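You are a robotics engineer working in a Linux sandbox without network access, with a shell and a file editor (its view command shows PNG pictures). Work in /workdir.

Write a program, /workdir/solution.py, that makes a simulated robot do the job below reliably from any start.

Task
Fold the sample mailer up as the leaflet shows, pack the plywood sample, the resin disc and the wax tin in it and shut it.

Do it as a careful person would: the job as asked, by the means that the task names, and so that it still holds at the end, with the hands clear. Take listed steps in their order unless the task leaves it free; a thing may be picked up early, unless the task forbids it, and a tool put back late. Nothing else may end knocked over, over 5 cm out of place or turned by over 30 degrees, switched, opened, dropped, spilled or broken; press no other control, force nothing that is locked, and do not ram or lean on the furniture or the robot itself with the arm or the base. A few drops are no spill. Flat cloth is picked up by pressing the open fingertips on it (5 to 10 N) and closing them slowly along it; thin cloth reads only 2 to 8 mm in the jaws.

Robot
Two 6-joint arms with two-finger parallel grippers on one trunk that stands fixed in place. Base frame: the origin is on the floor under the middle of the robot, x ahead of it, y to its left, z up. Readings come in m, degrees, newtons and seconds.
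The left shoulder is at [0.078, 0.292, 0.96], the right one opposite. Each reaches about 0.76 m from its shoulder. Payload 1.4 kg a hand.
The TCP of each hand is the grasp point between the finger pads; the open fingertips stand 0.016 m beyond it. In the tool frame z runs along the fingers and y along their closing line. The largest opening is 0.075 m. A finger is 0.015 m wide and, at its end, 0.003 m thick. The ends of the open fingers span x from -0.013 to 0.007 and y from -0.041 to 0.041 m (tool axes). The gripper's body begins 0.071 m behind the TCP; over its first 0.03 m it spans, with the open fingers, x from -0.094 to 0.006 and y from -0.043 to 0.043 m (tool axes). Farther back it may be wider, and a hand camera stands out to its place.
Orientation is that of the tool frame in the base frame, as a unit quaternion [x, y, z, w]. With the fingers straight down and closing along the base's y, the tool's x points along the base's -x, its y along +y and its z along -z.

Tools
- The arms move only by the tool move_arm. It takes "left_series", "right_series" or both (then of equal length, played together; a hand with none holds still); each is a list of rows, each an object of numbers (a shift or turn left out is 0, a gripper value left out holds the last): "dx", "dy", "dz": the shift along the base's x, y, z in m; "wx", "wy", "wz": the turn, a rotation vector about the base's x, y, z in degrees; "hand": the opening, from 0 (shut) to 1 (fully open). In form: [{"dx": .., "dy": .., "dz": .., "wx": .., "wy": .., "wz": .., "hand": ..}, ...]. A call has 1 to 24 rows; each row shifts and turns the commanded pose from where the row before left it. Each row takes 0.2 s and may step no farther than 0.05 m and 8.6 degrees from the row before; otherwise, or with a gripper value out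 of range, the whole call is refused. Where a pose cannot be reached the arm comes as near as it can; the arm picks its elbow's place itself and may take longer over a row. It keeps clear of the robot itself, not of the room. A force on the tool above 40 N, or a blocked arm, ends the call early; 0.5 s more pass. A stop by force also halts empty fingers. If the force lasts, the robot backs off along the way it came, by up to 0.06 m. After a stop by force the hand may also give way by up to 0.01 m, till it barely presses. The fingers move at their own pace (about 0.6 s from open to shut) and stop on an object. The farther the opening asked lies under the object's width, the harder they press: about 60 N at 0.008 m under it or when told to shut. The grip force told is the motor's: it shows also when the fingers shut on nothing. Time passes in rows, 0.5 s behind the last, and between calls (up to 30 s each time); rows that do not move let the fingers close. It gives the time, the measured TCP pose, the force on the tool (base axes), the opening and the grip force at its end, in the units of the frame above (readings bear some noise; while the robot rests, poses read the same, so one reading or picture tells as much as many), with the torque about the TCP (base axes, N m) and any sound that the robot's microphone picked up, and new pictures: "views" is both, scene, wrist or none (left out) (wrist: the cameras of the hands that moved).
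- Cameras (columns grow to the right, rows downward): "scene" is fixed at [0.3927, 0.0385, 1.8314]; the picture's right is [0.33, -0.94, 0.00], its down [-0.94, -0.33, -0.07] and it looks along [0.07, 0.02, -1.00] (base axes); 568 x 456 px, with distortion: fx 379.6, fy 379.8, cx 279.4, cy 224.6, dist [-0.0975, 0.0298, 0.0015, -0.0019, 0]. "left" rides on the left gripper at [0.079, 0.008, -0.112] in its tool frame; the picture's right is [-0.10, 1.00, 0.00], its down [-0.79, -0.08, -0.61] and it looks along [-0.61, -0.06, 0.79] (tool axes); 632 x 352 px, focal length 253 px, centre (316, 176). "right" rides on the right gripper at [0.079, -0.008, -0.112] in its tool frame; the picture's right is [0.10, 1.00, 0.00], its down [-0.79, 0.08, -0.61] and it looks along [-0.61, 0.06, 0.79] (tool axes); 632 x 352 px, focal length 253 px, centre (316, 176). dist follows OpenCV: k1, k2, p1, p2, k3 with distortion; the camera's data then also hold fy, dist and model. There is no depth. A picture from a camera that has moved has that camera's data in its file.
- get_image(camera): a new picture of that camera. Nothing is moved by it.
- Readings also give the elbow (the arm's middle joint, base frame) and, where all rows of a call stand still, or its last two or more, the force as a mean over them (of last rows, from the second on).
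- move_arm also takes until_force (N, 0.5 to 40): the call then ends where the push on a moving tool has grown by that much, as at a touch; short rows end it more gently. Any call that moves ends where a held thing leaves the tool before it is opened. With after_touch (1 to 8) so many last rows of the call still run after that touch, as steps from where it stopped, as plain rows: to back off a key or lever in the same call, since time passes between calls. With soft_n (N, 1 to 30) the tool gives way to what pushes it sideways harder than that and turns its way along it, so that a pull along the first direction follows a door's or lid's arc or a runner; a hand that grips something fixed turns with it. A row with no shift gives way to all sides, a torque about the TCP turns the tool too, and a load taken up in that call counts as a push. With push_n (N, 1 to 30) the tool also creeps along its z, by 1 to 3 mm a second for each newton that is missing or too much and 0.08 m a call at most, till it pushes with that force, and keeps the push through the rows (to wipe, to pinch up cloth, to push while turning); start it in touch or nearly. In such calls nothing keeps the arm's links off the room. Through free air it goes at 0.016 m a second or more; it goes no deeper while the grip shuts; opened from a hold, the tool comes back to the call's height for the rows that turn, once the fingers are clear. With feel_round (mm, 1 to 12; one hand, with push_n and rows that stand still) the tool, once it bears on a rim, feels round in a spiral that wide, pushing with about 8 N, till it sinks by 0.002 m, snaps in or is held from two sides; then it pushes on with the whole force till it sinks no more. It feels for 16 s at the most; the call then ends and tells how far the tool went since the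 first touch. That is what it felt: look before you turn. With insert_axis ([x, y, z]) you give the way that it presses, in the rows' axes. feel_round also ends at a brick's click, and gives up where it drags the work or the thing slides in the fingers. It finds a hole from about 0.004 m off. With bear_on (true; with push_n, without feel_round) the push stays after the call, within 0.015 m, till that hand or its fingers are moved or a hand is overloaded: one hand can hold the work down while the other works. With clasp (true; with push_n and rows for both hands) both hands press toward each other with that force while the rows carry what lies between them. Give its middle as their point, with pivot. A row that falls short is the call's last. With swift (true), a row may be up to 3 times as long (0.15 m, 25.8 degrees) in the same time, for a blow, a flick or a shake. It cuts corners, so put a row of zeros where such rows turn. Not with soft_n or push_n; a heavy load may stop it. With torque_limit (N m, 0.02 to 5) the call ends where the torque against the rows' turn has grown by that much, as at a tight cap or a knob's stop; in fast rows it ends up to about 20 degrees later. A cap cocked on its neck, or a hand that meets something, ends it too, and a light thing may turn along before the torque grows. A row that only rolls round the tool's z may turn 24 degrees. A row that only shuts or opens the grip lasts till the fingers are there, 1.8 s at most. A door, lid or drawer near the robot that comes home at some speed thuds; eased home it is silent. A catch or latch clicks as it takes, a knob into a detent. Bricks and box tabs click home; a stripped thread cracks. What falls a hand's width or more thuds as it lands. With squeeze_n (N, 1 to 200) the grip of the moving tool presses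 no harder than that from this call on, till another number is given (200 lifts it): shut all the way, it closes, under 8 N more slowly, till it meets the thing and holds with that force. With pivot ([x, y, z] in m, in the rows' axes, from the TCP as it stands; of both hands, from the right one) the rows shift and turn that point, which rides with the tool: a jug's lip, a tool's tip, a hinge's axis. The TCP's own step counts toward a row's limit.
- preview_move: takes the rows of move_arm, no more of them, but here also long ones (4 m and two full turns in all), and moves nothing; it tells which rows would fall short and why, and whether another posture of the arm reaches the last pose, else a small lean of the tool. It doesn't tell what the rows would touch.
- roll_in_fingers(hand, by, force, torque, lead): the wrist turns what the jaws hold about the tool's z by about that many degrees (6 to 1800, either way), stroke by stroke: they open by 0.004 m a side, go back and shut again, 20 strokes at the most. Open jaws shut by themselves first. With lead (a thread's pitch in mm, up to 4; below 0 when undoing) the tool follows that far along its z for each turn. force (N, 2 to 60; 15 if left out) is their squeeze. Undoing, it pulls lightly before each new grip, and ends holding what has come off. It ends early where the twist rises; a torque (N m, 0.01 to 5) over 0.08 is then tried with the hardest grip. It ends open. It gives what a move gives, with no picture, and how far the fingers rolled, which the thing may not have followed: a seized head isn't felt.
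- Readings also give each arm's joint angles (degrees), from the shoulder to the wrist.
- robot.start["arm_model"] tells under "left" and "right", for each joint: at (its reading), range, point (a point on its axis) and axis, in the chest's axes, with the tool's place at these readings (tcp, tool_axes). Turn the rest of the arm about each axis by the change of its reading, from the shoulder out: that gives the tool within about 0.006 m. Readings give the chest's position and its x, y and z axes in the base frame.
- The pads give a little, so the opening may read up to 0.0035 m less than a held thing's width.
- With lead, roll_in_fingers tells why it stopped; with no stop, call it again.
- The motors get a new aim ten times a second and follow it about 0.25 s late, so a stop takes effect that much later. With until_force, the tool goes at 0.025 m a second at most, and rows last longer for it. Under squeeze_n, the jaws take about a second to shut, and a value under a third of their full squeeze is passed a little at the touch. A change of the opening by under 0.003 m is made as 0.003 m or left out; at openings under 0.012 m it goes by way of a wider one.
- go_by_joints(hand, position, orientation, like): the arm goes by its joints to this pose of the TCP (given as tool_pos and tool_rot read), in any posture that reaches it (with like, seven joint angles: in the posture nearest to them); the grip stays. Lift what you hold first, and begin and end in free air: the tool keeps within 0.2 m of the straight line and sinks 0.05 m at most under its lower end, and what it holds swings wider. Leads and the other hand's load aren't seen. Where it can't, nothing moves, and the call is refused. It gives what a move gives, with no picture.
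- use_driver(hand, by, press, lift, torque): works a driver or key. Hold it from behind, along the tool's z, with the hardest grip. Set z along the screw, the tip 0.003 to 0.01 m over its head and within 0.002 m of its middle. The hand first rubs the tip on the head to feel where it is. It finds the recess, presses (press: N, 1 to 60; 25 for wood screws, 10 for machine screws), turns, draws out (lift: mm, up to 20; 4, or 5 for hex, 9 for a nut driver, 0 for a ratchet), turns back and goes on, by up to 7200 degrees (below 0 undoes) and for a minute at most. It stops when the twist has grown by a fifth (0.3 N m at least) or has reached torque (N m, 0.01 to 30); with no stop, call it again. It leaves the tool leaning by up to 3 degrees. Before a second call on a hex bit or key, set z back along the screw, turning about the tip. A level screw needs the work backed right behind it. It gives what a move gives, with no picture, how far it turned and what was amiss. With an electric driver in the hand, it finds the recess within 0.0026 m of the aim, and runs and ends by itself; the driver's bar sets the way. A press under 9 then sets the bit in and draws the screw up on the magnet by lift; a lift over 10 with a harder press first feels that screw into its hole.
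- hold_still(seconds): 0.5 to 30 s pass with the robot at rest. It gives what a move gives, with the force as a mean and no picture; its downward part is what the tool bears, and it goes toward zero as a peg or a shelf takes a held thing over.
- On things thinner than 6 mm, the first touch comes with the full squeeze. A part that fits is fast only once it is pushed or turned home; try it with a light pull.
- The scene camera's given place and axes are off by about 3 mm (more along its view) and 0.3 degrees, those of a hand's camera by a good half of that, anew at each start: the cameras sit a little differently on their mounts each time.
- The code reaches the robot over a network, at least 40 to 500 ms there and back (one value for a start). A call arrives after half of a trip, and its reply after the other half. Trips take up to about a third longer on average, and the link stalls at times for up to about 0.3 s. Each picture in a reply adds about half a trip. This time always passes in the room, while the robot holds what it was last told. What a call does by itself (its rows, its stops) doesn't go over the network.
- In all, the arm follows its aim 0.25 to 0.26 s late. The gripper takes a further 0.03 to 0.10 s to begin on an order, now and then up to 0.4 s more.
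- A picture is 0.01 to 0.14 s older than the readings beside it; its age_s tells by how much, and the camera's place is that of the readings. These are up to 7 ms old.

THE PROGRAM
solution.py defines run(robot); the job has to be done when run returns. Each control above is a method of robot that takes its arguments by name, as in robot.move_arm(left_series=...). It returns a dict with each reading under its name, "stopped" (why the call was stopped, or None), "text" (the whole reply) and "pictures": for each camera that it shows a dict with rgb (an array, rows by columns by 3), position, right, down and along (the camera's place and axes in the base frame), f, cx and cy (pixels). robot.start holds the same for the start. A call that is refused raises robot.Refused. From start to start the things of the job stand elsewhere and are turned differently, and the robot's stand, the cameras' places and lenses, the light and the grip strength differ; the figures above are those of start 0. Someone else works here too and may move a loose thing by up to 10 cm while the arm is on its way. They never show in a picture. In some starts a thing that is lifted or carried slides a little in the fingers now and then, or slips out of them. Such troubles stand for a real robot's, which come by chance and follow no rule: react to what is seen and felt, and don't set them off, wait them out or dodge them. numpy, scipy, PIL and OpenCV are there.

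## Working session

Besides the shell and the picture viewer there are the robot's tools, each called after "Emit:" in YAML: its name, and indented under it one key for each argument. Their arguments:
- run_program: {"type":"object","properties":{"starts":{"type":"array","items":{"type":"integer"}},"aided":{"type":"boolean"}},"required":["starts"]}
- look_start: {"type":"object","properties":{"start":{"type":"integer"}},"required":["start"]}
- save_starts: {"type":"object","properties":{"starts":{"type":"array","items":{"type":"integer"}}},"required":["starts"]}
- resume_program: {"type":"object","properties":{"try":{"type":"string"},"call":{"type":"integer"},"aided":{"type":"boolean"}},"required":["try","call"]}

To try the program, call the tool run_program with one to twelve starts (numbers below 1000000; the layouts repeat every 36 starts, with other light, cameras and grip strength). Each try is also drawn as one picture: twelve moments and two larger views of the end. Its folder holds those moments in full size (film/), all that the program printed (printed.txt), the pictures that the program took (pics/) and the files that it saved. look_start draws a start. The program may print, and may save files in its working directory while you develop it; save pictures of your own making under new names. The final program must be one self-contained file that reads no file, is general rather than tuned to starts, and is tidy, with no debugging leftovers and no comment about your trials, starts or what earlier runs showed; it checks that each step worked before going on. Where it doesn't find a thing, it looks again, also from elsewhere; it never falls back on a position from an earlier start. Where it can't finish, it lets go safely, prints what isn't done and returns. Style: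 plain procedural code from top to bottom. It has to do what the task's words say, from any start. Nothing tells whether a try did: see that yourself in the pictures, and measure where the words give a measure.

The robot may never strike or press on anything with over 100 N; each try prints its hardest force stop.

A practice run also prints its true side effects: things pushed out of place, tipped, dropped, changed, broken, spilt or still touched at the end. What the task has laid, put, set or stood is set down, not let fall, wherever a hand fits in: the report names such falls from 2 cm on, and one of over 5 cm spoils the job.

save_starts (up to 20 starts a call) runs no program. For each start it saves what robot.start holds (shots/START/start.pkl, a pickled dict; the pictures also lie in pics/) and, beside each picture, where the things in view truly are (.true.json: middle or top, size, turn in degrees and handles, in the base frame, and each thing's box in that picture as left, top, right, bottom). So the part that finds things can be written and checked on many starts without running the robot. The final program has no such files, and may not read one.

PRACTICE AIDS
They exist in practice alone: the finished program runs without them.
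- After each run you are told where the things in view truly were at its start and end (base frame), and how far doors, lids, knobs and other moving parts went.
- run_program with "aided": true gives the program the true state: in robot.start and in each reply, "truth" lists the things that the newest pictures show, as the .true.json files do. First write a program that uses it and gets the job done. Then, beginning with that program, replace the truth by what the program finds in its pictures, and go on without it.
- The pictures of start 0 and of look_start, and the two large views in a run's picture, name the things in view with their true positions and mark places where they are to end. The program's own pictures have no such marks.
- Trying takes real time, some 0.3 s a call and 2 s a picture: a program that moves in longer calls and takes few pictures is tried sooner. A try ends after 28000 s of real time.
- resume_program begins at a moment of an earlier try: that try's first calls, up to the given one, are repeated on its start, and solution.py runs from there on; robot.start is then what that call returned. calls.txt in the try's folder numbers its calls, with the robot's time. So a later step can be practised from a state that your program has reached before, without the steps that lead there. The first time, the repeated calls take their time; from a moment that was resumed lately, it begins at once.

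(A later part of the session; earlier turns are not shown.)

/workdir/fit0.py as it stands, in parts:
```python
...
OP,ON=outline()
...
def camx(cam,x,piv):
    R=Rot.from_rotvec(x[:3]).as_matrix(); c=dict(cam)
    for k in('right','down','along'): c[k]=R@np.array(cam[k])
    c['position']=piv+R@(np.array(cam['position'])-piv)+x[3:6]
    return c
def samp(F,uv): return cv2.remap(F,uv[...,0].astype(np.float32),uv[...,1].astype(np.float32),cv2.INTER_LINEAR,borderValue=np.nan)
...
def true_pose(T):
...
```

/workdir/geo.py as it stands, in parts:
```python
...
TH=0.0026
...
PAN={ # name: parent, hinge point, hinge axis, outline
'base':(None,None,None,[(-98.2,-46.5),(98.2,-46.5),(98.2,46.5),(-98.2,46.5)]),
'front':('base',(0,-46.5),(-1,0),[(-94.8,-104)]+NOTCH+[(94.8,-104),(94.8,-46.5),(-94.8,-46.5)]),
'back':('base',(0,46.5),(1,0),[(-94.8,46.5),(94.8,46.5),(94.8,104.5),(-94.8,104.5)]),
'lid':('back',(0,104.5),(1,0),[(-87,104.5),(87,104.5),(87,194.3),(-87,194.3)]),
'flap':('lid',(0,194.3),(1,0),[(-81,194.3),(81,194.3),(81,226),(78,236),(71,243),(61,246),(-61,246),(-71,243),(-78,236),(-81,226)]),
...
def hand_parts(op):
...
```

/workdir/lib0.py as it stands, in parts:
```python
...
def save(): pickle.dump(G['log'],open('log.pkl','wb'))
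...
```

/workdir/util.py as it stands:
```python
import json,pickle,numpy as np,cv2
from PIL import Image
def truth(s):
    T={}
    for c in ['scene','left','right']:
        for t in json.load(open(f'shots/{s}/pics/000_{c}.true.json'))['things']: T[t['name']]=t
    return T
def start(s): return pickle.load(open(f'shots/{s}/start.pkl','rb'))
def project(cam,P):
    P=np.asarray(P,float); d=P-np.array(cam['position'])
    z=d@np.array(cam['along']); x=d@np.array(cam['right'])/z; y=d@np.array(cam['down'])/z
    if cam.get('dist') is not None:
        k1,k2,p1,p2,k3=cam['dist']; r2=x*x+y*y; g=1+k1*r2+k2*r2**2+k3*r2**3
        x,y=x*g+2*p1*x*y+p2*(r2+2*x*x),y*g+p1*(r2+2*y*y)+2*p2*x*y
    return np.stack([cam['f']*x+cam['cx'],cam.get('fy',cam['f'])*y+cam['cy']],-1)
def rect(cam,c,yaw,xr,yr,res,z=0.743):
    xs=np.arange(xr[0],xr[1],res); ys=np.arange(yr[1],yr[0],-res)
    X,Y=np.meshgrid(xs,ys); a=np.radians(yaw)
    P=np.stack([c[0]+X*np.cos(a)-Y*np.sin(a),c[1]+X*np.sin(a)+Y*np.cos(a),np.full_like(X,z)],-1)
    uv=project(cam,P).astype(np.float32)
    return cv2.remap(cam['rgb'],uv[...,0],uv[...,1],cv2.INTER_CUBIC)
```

View /workdir/v/a.png

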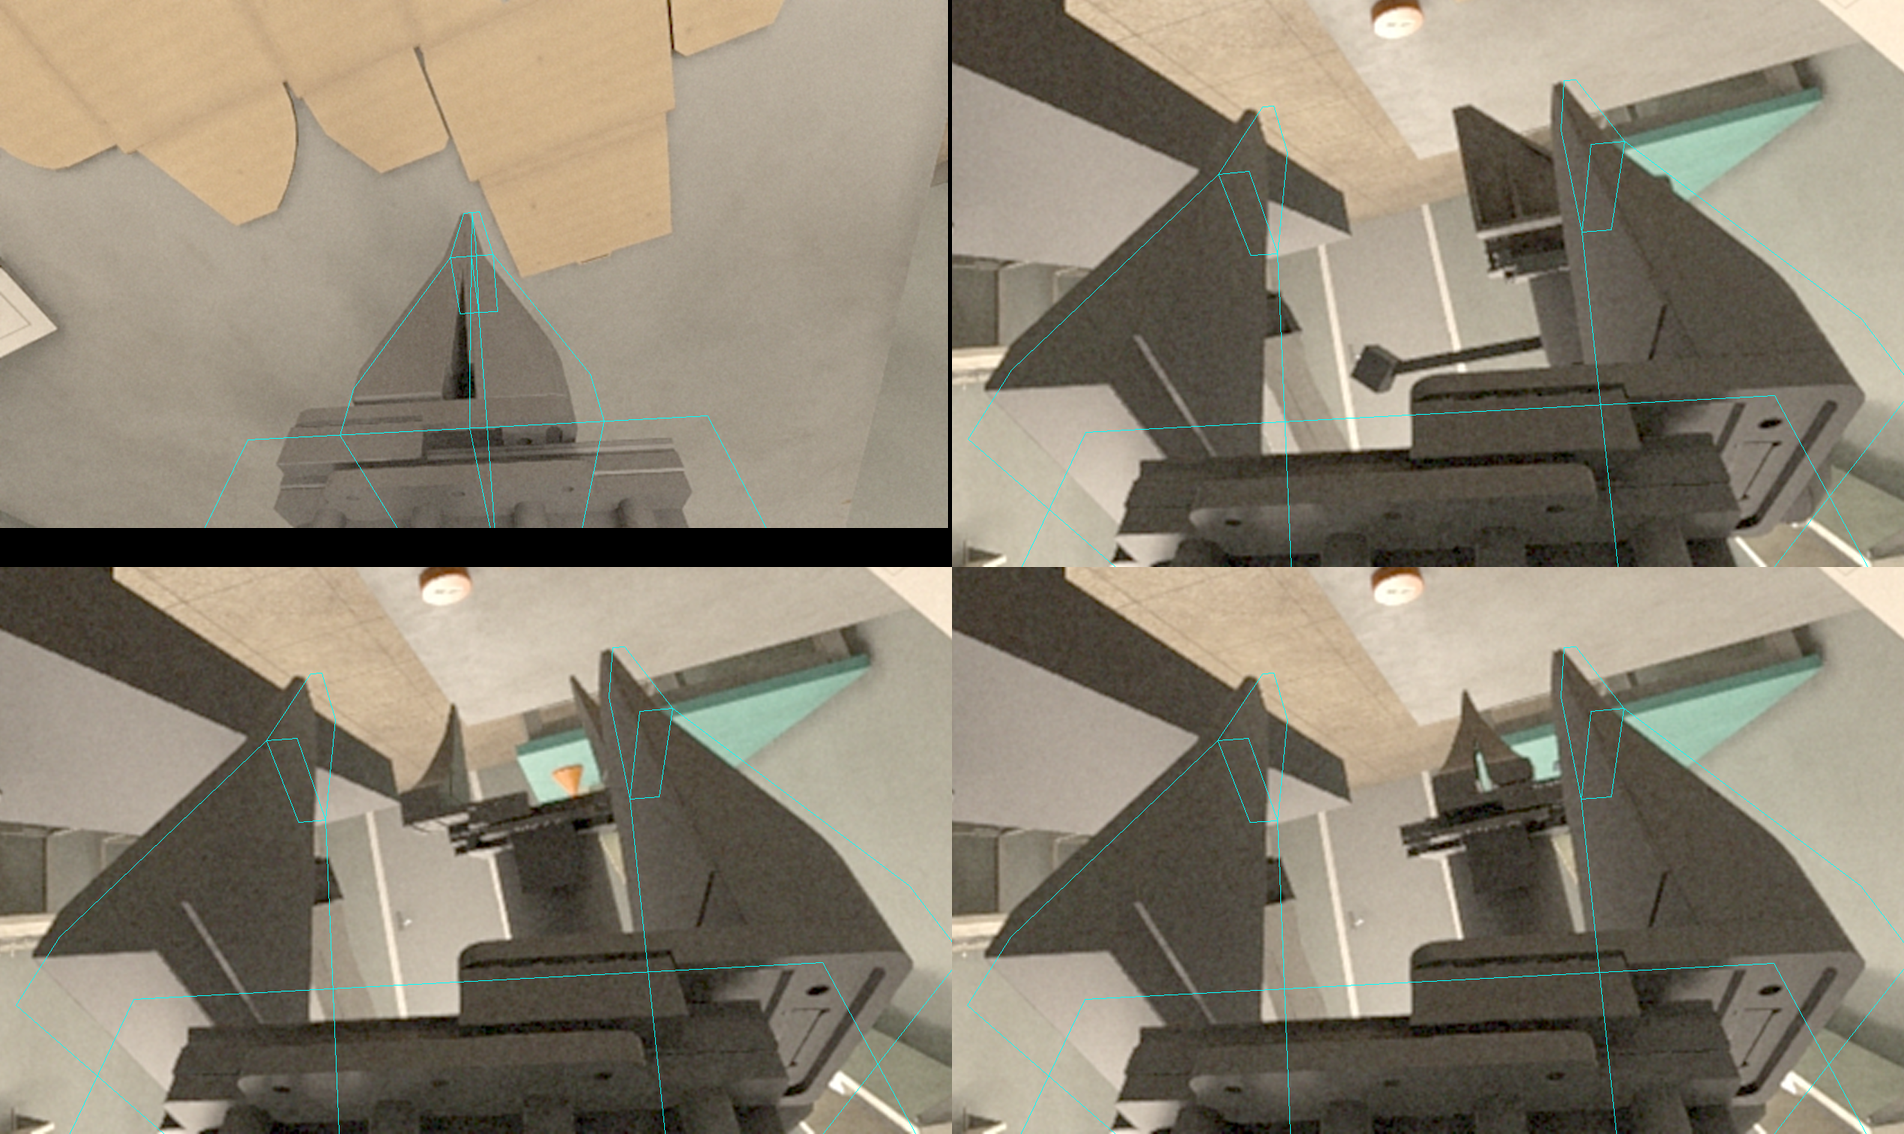

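```bash
cd /workdir; cat > fit1.py <<'E'
from fit0 import *
def hand_mask(cam,r,h):
    m=np.zeros(cam['rgb'].shape[:2],np.uint8)
    R=Rot.from_quat(r[h+'_tool_rot']).as_matrix();p=np.array(r[h+'_tool_pos'])
    for P in hand_parts(r[h+'_opening']):
        cv2.fillConvexPoly(m,cv2.convexHull(project(cam,P@R.T+p).astype(np.int32)),1)
    m[255:,170:480]=1
    return cv2.dilate(m,np.ones((13,13)))>0
def cardness(rgb,mask):
    b=cv2.GaussianBlur(rgb.astype(np.float32),(0,0),0.7)
    F=np.log((b[...,0]+2)/(b[...,2]+2)); ok=~mask&(b.max(-1)>50)
    hist=np.histogram(F[ok],np.arange(-.4,1.4,.01))[0].astype(float); hist=cv2.GaussianBlur(hist[None],(0,0),2.5)[0]
    sc=np.sqrt(hist[:-38]*hist[38:]); f0=-.4+.01*(sc.argmax()+.5)
    C=np.clip((F-f0)/0.38,0,1); C[b.max(-1)<25]=0; C[mask]=np.nan
    return C,f0
def fit(cam,c,yaw,piv,mask):
    a=np.radians(yaw);R=np.array([[np.cos(a),-np.sin(a)],[np.sin(a),np.cos(a)]])
    P=np.c_[OP@R.T+c[:2],np.full(len(OP),0.74+TH)]; N=np.c_[ON@R.T,np.zeros(len(OP))]
    F,f0=cardness(cam['rgb'],mask); best=-1
    g=np.radians(np.arange(-6,6.1,1.5))
    for w in np.array(np.meshgrid(g,g,g)).reshape(3,-1).T:
        x=np.r_[w,0,0,0]; v=samp(F,project(camx(cam,x,piv),np.array([P[::2]-.012*N[::2],P[::2]+.012*N[::2]])))
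        s=np.nansum(v[0]-v[1])-500*(w@w)
        if s>best: best,x0=s,x
    x=x0
    for rng in(20,14,10,7,4,3,3):
        cc=camx(cam,x,piv); front=(P-cc['position'])@cc['along']>0.03
        uv=project(cc,P); t=project(cc,P+0.001*np.c_[-N[:,1],N[:,0],N[:,2]])-uv; t/=np.linalg.norm(t,axis=1)[:,None]
        n=np.c_[t[:,1],-t[:,0]]; n*=np.sign(((project(cc,P+0.001*N)-uv)*n).sum(1))[:,None]
        Q=P.copy(); Q[((cc['position']-P)*N).sum(1)>0,2]-=TH*.5
        uv=project(cc,Q)
        s=np.arange(-rng-2,rng+2.1,.5); pr=samp(F,uv[:,None]+s[None,:,None]*n[:,None])
        g=np.nan_to_num(pr[:,:-8]-pr[:,8:]); k=g.argmax(1); ok=(g.max(1)>0.4)&front
        w=np.clip(g-0.6*g.max(1)[:,None],0,1)*(abs(np.arange(g.shape[1])-k[:,None])<7)
        d=(w*s[4:-4]).sum(1)/(w.sum(1)+1e-9); tgt=uv+d[:,None]*n
        f=lambda x:np.r_[((project(camx(cam,x,piv),Q[ok])-tgt[ok])*n[ok]).sum(1),x[:3]/0.06,x[3:]/0.01]
        x=least_squares(f,x,loss='cauchy',f_scale=max(0.7,rng/4),x_scale=[.01]*3+[.002]*3).x
    r=f(x)[:-6]
    return x,camx(cam,x,piv),ok.sum(),np.median(abs(r)),project(camx(cam,x,piv),P)
if __name__=='__main__':
  np.set_printoptions(precision=1,suppress=True,linewidth=200)
  from mont import mont
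  ims=[];RI=[];D=[]
  for s in(1,15):
    c,yaw=true_pose(truth(s))
    for tag,r,l,rr in pickle.load(open(f'runs/004_start{s}/log.pkl','rb')):
        for h,cam in (r.get('pictures') or {}).items():
            if h=='scene' or tag!='cal':continue
            m=hand_mask(cam,r,h)
            x,cc,n,e,uv=fit(cam,c,yaw,np.array(r[h+'_tool_pos']),m)
            print(s,h,np.array(r[h+'_joint angles']),'rot',np.degrees(x[:3]),'pos',x[3:]*1000,n,round(e,2))
            im=cam['rgb'].astype(np.float32); im[m]=np.nan; cc['rgb']=im
            RI.append(rect(cc,c,yaw,(0,0.24),(-0.12,0.26),0.0003,0.74+TH)); RI.append(rect(cc,c,yaw,(-0.24,0),(-0.12,0.26),0.0003,0.74+TH)[:,::-1])
  for s in range(0,36,2):
    S=start(s); c,yaw=true_pose(truth(s))
    for h in('left','right'):
        cam=S['pictures'][h]
        x,cc,n,e,uv=fit(cam,c,yaw,np.array(S[h+'_tool_pos']),hand_mask(cam,S,h))
        if n>120: print(s,h,np.array(S[h+'_joint angles']),'rot',np.degrees(x[:3]),'pos',x[3:]*1000,n,round(e,2))
  RI=np.array([i[:1260,:795] for i in RI]); RI[RI==0]=np.nan
  M=np.nan_to_num(np.nanmedian(RI[:18],0)); M=np.clip((M-np.array([60,50,30]))*1.7,0,255).astype(np.uint8).copy()
  for v in PAN.values():
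    p=np.array(v[3]); cv2.polylines(M,[np.c_[p[:,0]/.3,(260-p[:,1])/.3].round().astype(np.int32)],True,(0,0,255),1)
  Image.fromarray(M).save('v/a.png')
E
python3 fit1.py 2>&1 | grep -v Warn
```

```text
1 left [22.8 50.   0.  57.  87.5 85.9  8.7] rot [ 0.  -0.4 -2.3] pos [ 4.8  2.4 -4.5] 261 0.39
1 left [26.1 36.9  0.  94.3 45.4 93.4 12.7] rot [ 0.8  0.2 -2.3] pos [ 4.4  4.3 -2.6] 218 0.55
1 left [ 30.9  30.6   0.  104.7  41.   86.9 -71.9] rot [ 0.8 -0.6 -1.9] pos [ 5.1 -2.4 -3.5] 114 0.3
1 left [  5.9  22.8   0.  119.5  35.7  85.7 -96.9] rot [ 0.5 -0.4 -2.4] pos [ 4.9 -4.7 -0.5] 163 0.42
1 left [  -9.8   25.7    0.   117.3   41.4   55.7 -113.6] rot [ 0.  -1.7 -1.8] pos [ 6.3 -5.1  1.5] 271 0.4
1 left [ 24.1  35.6   0.  109.5  44.1 113.7 -77.7] rot [-2.   0.1 -2.5] pos [ 5.6 -0.1 -2.4] 89 0.41
1 left [-0.7 44.7  0.  84.7 52.4 84.7 75.8] rot [ 0.8 -0.  -2.9] pos [-3.7 -2.7 -1.5] 131 0.43
1 left [ 29.7   3.5   0.  149.8  -1.  108.1  18. ] rot [ 2.1  0.  -1.9] pos [ 5.4  2.9 -0.7] 245 0.39
1 left [25.  39.9  0.  89.  49.7 94.1 17. ] rot [ 0.8 -0.2 -2.7] pos [ 3.6  3.6 -2.7] 196 0.52
15 left [22.4 49.2  0.  57.7 87.6 86.2  6.8] rot [0.1 0.3 2.8] pos [1.3 2.2 2.6] 270 0.31
15 left [25.5 35.5  0.  95.1 45.8 93.6 10.3] rot [-0.3  1.2  3. ] pos [-1.7  3.1  1.1] 181 0.41
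15 left [ 30.3  28.7   0.  106.8  40.4  86.8 -74.2] rot [-0.3  1.9  3.2] pos [ 1.2  5.3 -1. ] 143 0.21
15 left [  4.6  21.6   0.  120.4  35.8  85.6 -99.8] rot [-1.4  1.4  2.6] pos [0.6 2.2 1.2] 179 0.33
15 left [ -11.4   25.6    0.   116.7   43.    55.5 -117. ] rot [-1.6  1.8  2.7] pos [1.9 0.5 2.6] 284 0.26
15 left [ 23.1  33.4   0.  111.8  42.9 113.3 -80.8] rot [-5.   1.8  2.6] pos [ 2.4  7.4 -1.2] 104 0.47
15 left [-1.5 44.8  0.  83.9 53.5 84.9 73.3] rot [0.4 0.5 2.4] pos [ 0.  -3.9  4.4] 127 0.39
15 left [ 28.4   1.8   0.  150.4  -0.3 107.7  15.7] rot [-1.2  1.1  2. ] pos [-0.2  2.2 -3. ] 209 0.34
15 left [24.1 39.   0.  89.9 50.  94.3 14.9] rot [0.2 0.1 3.2] pos [-1.2  0.4  0.1] 131 0.32
0 left [24.3  4.8  0.  89.1 86.2 89.5 24.1] rot [-0.1 -1.4  5.8] pos [ 3.7 -4.6 -2.7] 217 0.29
0 right [46.  21.   0.  85.8 73.  90.2 45.8] rot [ 0.4 -1.   3.7] pos [ 3.   1.5 -5.6] 205 0.26
2 left [39.9  8.8  0.  85.8 85.3 89.7 39.7] rot [-0.1  1.1 -0.4] pos [ 2.4 -4.1  1.6] 255 0.3
2 right [31.2 16.1  0.  85.7 78.1 89.7 31.1] rot [ 0.2 -0.6 -3.2] pos [ 0.2  1.5 -3.7] 268 0.37
4 left [13.9 10.3  0.  88.7 81.3 89.7 13.7] rot [-2.3 -5.5  0.3] pos [ 0.9 -7.3 -0.6] 266 0.29
6 left [  5.1   7.7   0.  102.6  69.5  89.8   5. ] rot [-0.5  1.1  0.5] pos [ 0.3  2.8 -2.4] 278 0.29
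6 right [-21.3   6.    0.  104.8  69.2  90.3 -21.2] rot [ 0.   2.5 -0.9] pos [-3.6 12.7  2.3] 181 0.31
8 left [30.4 14.9  0.  93.9 71.2 89.8 30.3] rot [-0.6 -1.7 -1.5] pos [-2.7 -2.2  1.4] 190 0.32
8 right [40.6  9.9  0.  87.8 82.2 89.8 40.5] rot [-1.6 -1.3 -1.9] pos [ 3.   1.8 -1.6] 191 0.27
10 left [ 13.2   9.6   0.  100.4  70.1  90.2  13.1] rot [-1.6 -1.5 -2.9] pos [ 1.9 -1.3  0.4] 286 0.34
10 right [-25.7   6.2   0.  104.5  69.1  90.4 -25.5] rot [-2.  -2.6 -2.8] pos [ 1.6 -1.7  3.3] 145 0.3
12 left [42.3 14.1  0.  81.1 84.6 89.8 42.2] rot [1.1 0.4 1.2] pos [ 3.4  2.4 -2. ] 284 0.25
12 right [28.3 11.2  0.  86.8 81.8 89.8 28.2] rot [ 0.1  1.8 -4.9] pos [ 3.6 -0.6 -0.3] 265 0.25
14 left [17.  14.8  0.  94.  71.  89.8 16.9] rot [ 2.7  3.1 -2.3] pos [ 9.   6.1 -1.1] 230 0.32
14 right [41.9 13.2  0.  81.4 85.3 89.8 41.8] rot [ 1.6 -0.9  1. ] pos [ 0.3  7.7 -6.4] 290 0.22
16 left [15.4 12.2  0.  91.3 76.4 90.2 15.2] rot [-0.3  2.6 -5. ] pos [ 1.   1.9 -1.3] 170 0.39
16 right [41.9 13.2  0.  82.1 84.6 90.1 41.8] rot [-2.4 -1.2  0. ] pos [-0.  -0.9 -2.4] 243 0.28
18 left [13.9 10.5  0.  99.4 70.1 90.2 13.8] rot [ 0.9 -1.1 -2.6] pos [-0.7 -0.8  3.4] 285 0.27
18 right [41.8 13.1  0.  80.8 85.2 89.8 41.6] rot [-2.8  4.1 -0.3] pos [  3.7 -10.3  -1.5] 282 0.29
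20 left [26.2  7.8  0.  89.7 82.7 90.  26.2] rot [ 1.  -3.5 -0.6] pos [ 2.6 -7.3 -1.4] 307 0.23
20 right [46.1 21.3  0.  85.4 73.2 89.8 46. ] rot [ 0.2 -0.3 -2.9] pos [2.9 2.9 0.2] 235 0.38
22 left [15.1 12.1  0.  97.3 70.4 90.1 15. ] rot [0.3 1.6 3.1] pos [1.  2.7 1.6] 307 0.37
22 right [-26.9   6.    0.  104.6  69.2  90.4 -26.8] rot [-1.4  1.6  0.8] pos [3.6 1.1 9.1] 176 0.35
24 left [28.3 11.7  0.  83.  85.3 90.1 28.2] rot [ 0.8 -0.7  1.9] pos [ 0.8 -0.2 -0.1] 318 0.29
24 right [-28.5  25.    0.   80.7  74.   90.5 -28.3] rot [ 2.1 -1.7 -3.2] pos [1.2 3.9 9.7] 145 0.32
26 left [10.2  6.   0.  89.3 84.6 90.2 10.1] rot [ 0.3  1.9 -1.7] pos [-0.2  0.8 -2.9] 285 0.27
26 right [44.4 17.8  0.  90.2 71.8 89.9 44.2] rot [-4.2  2.  -3.7] pos [ 6.9 -7.5 -3.7] 261 0.31
28 left [16.7 14.2  0.  88.1 77.7 89.7 16.6] rot [-2.2 -1.2 -0.4] pos [-2.3 -2.2 -1.7] 283 0.36
28 right [44.5 18.1  0.  89.7 72.1 90.1 44.4] rot [-1.3 -3.2 -0.1] pos [ 0.5  8.1 -5.6] 254 0.38
30 left [14.6 23.4  0.  82.5 73.9 89.7 14.5] rot [-1.9  3.  -2. ] pos [ 1.4 -0.4  2.8] 241 0.32
30 right [35.9 24.6  0.  80.7 74.9 89.7 35.8] rot [ 1.4 -2.6 -3.2] pos [ 0.1 12.7 -8.1] 272 0.43
32 left [16.4 14.1  0.  95.2 71.  89.8 16.3] rot [ 0.9 -3.3  0.7] pos [-0.7 -1.3  2.7] 271 0.25
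34 left [11.9  7.7  0.  90.5 81.7 90.  11.8] rot [ 2.6  0.5 -1.6] pos [ 1.7 -1.5 -0.3] 281 0.33
34 right [46.  21.2  0.  77.7 81.  90.  46. ] rot [-0.8 -0.4 -1. ] pos [ 2.8  3.2 -4.9] 315 0.27
```

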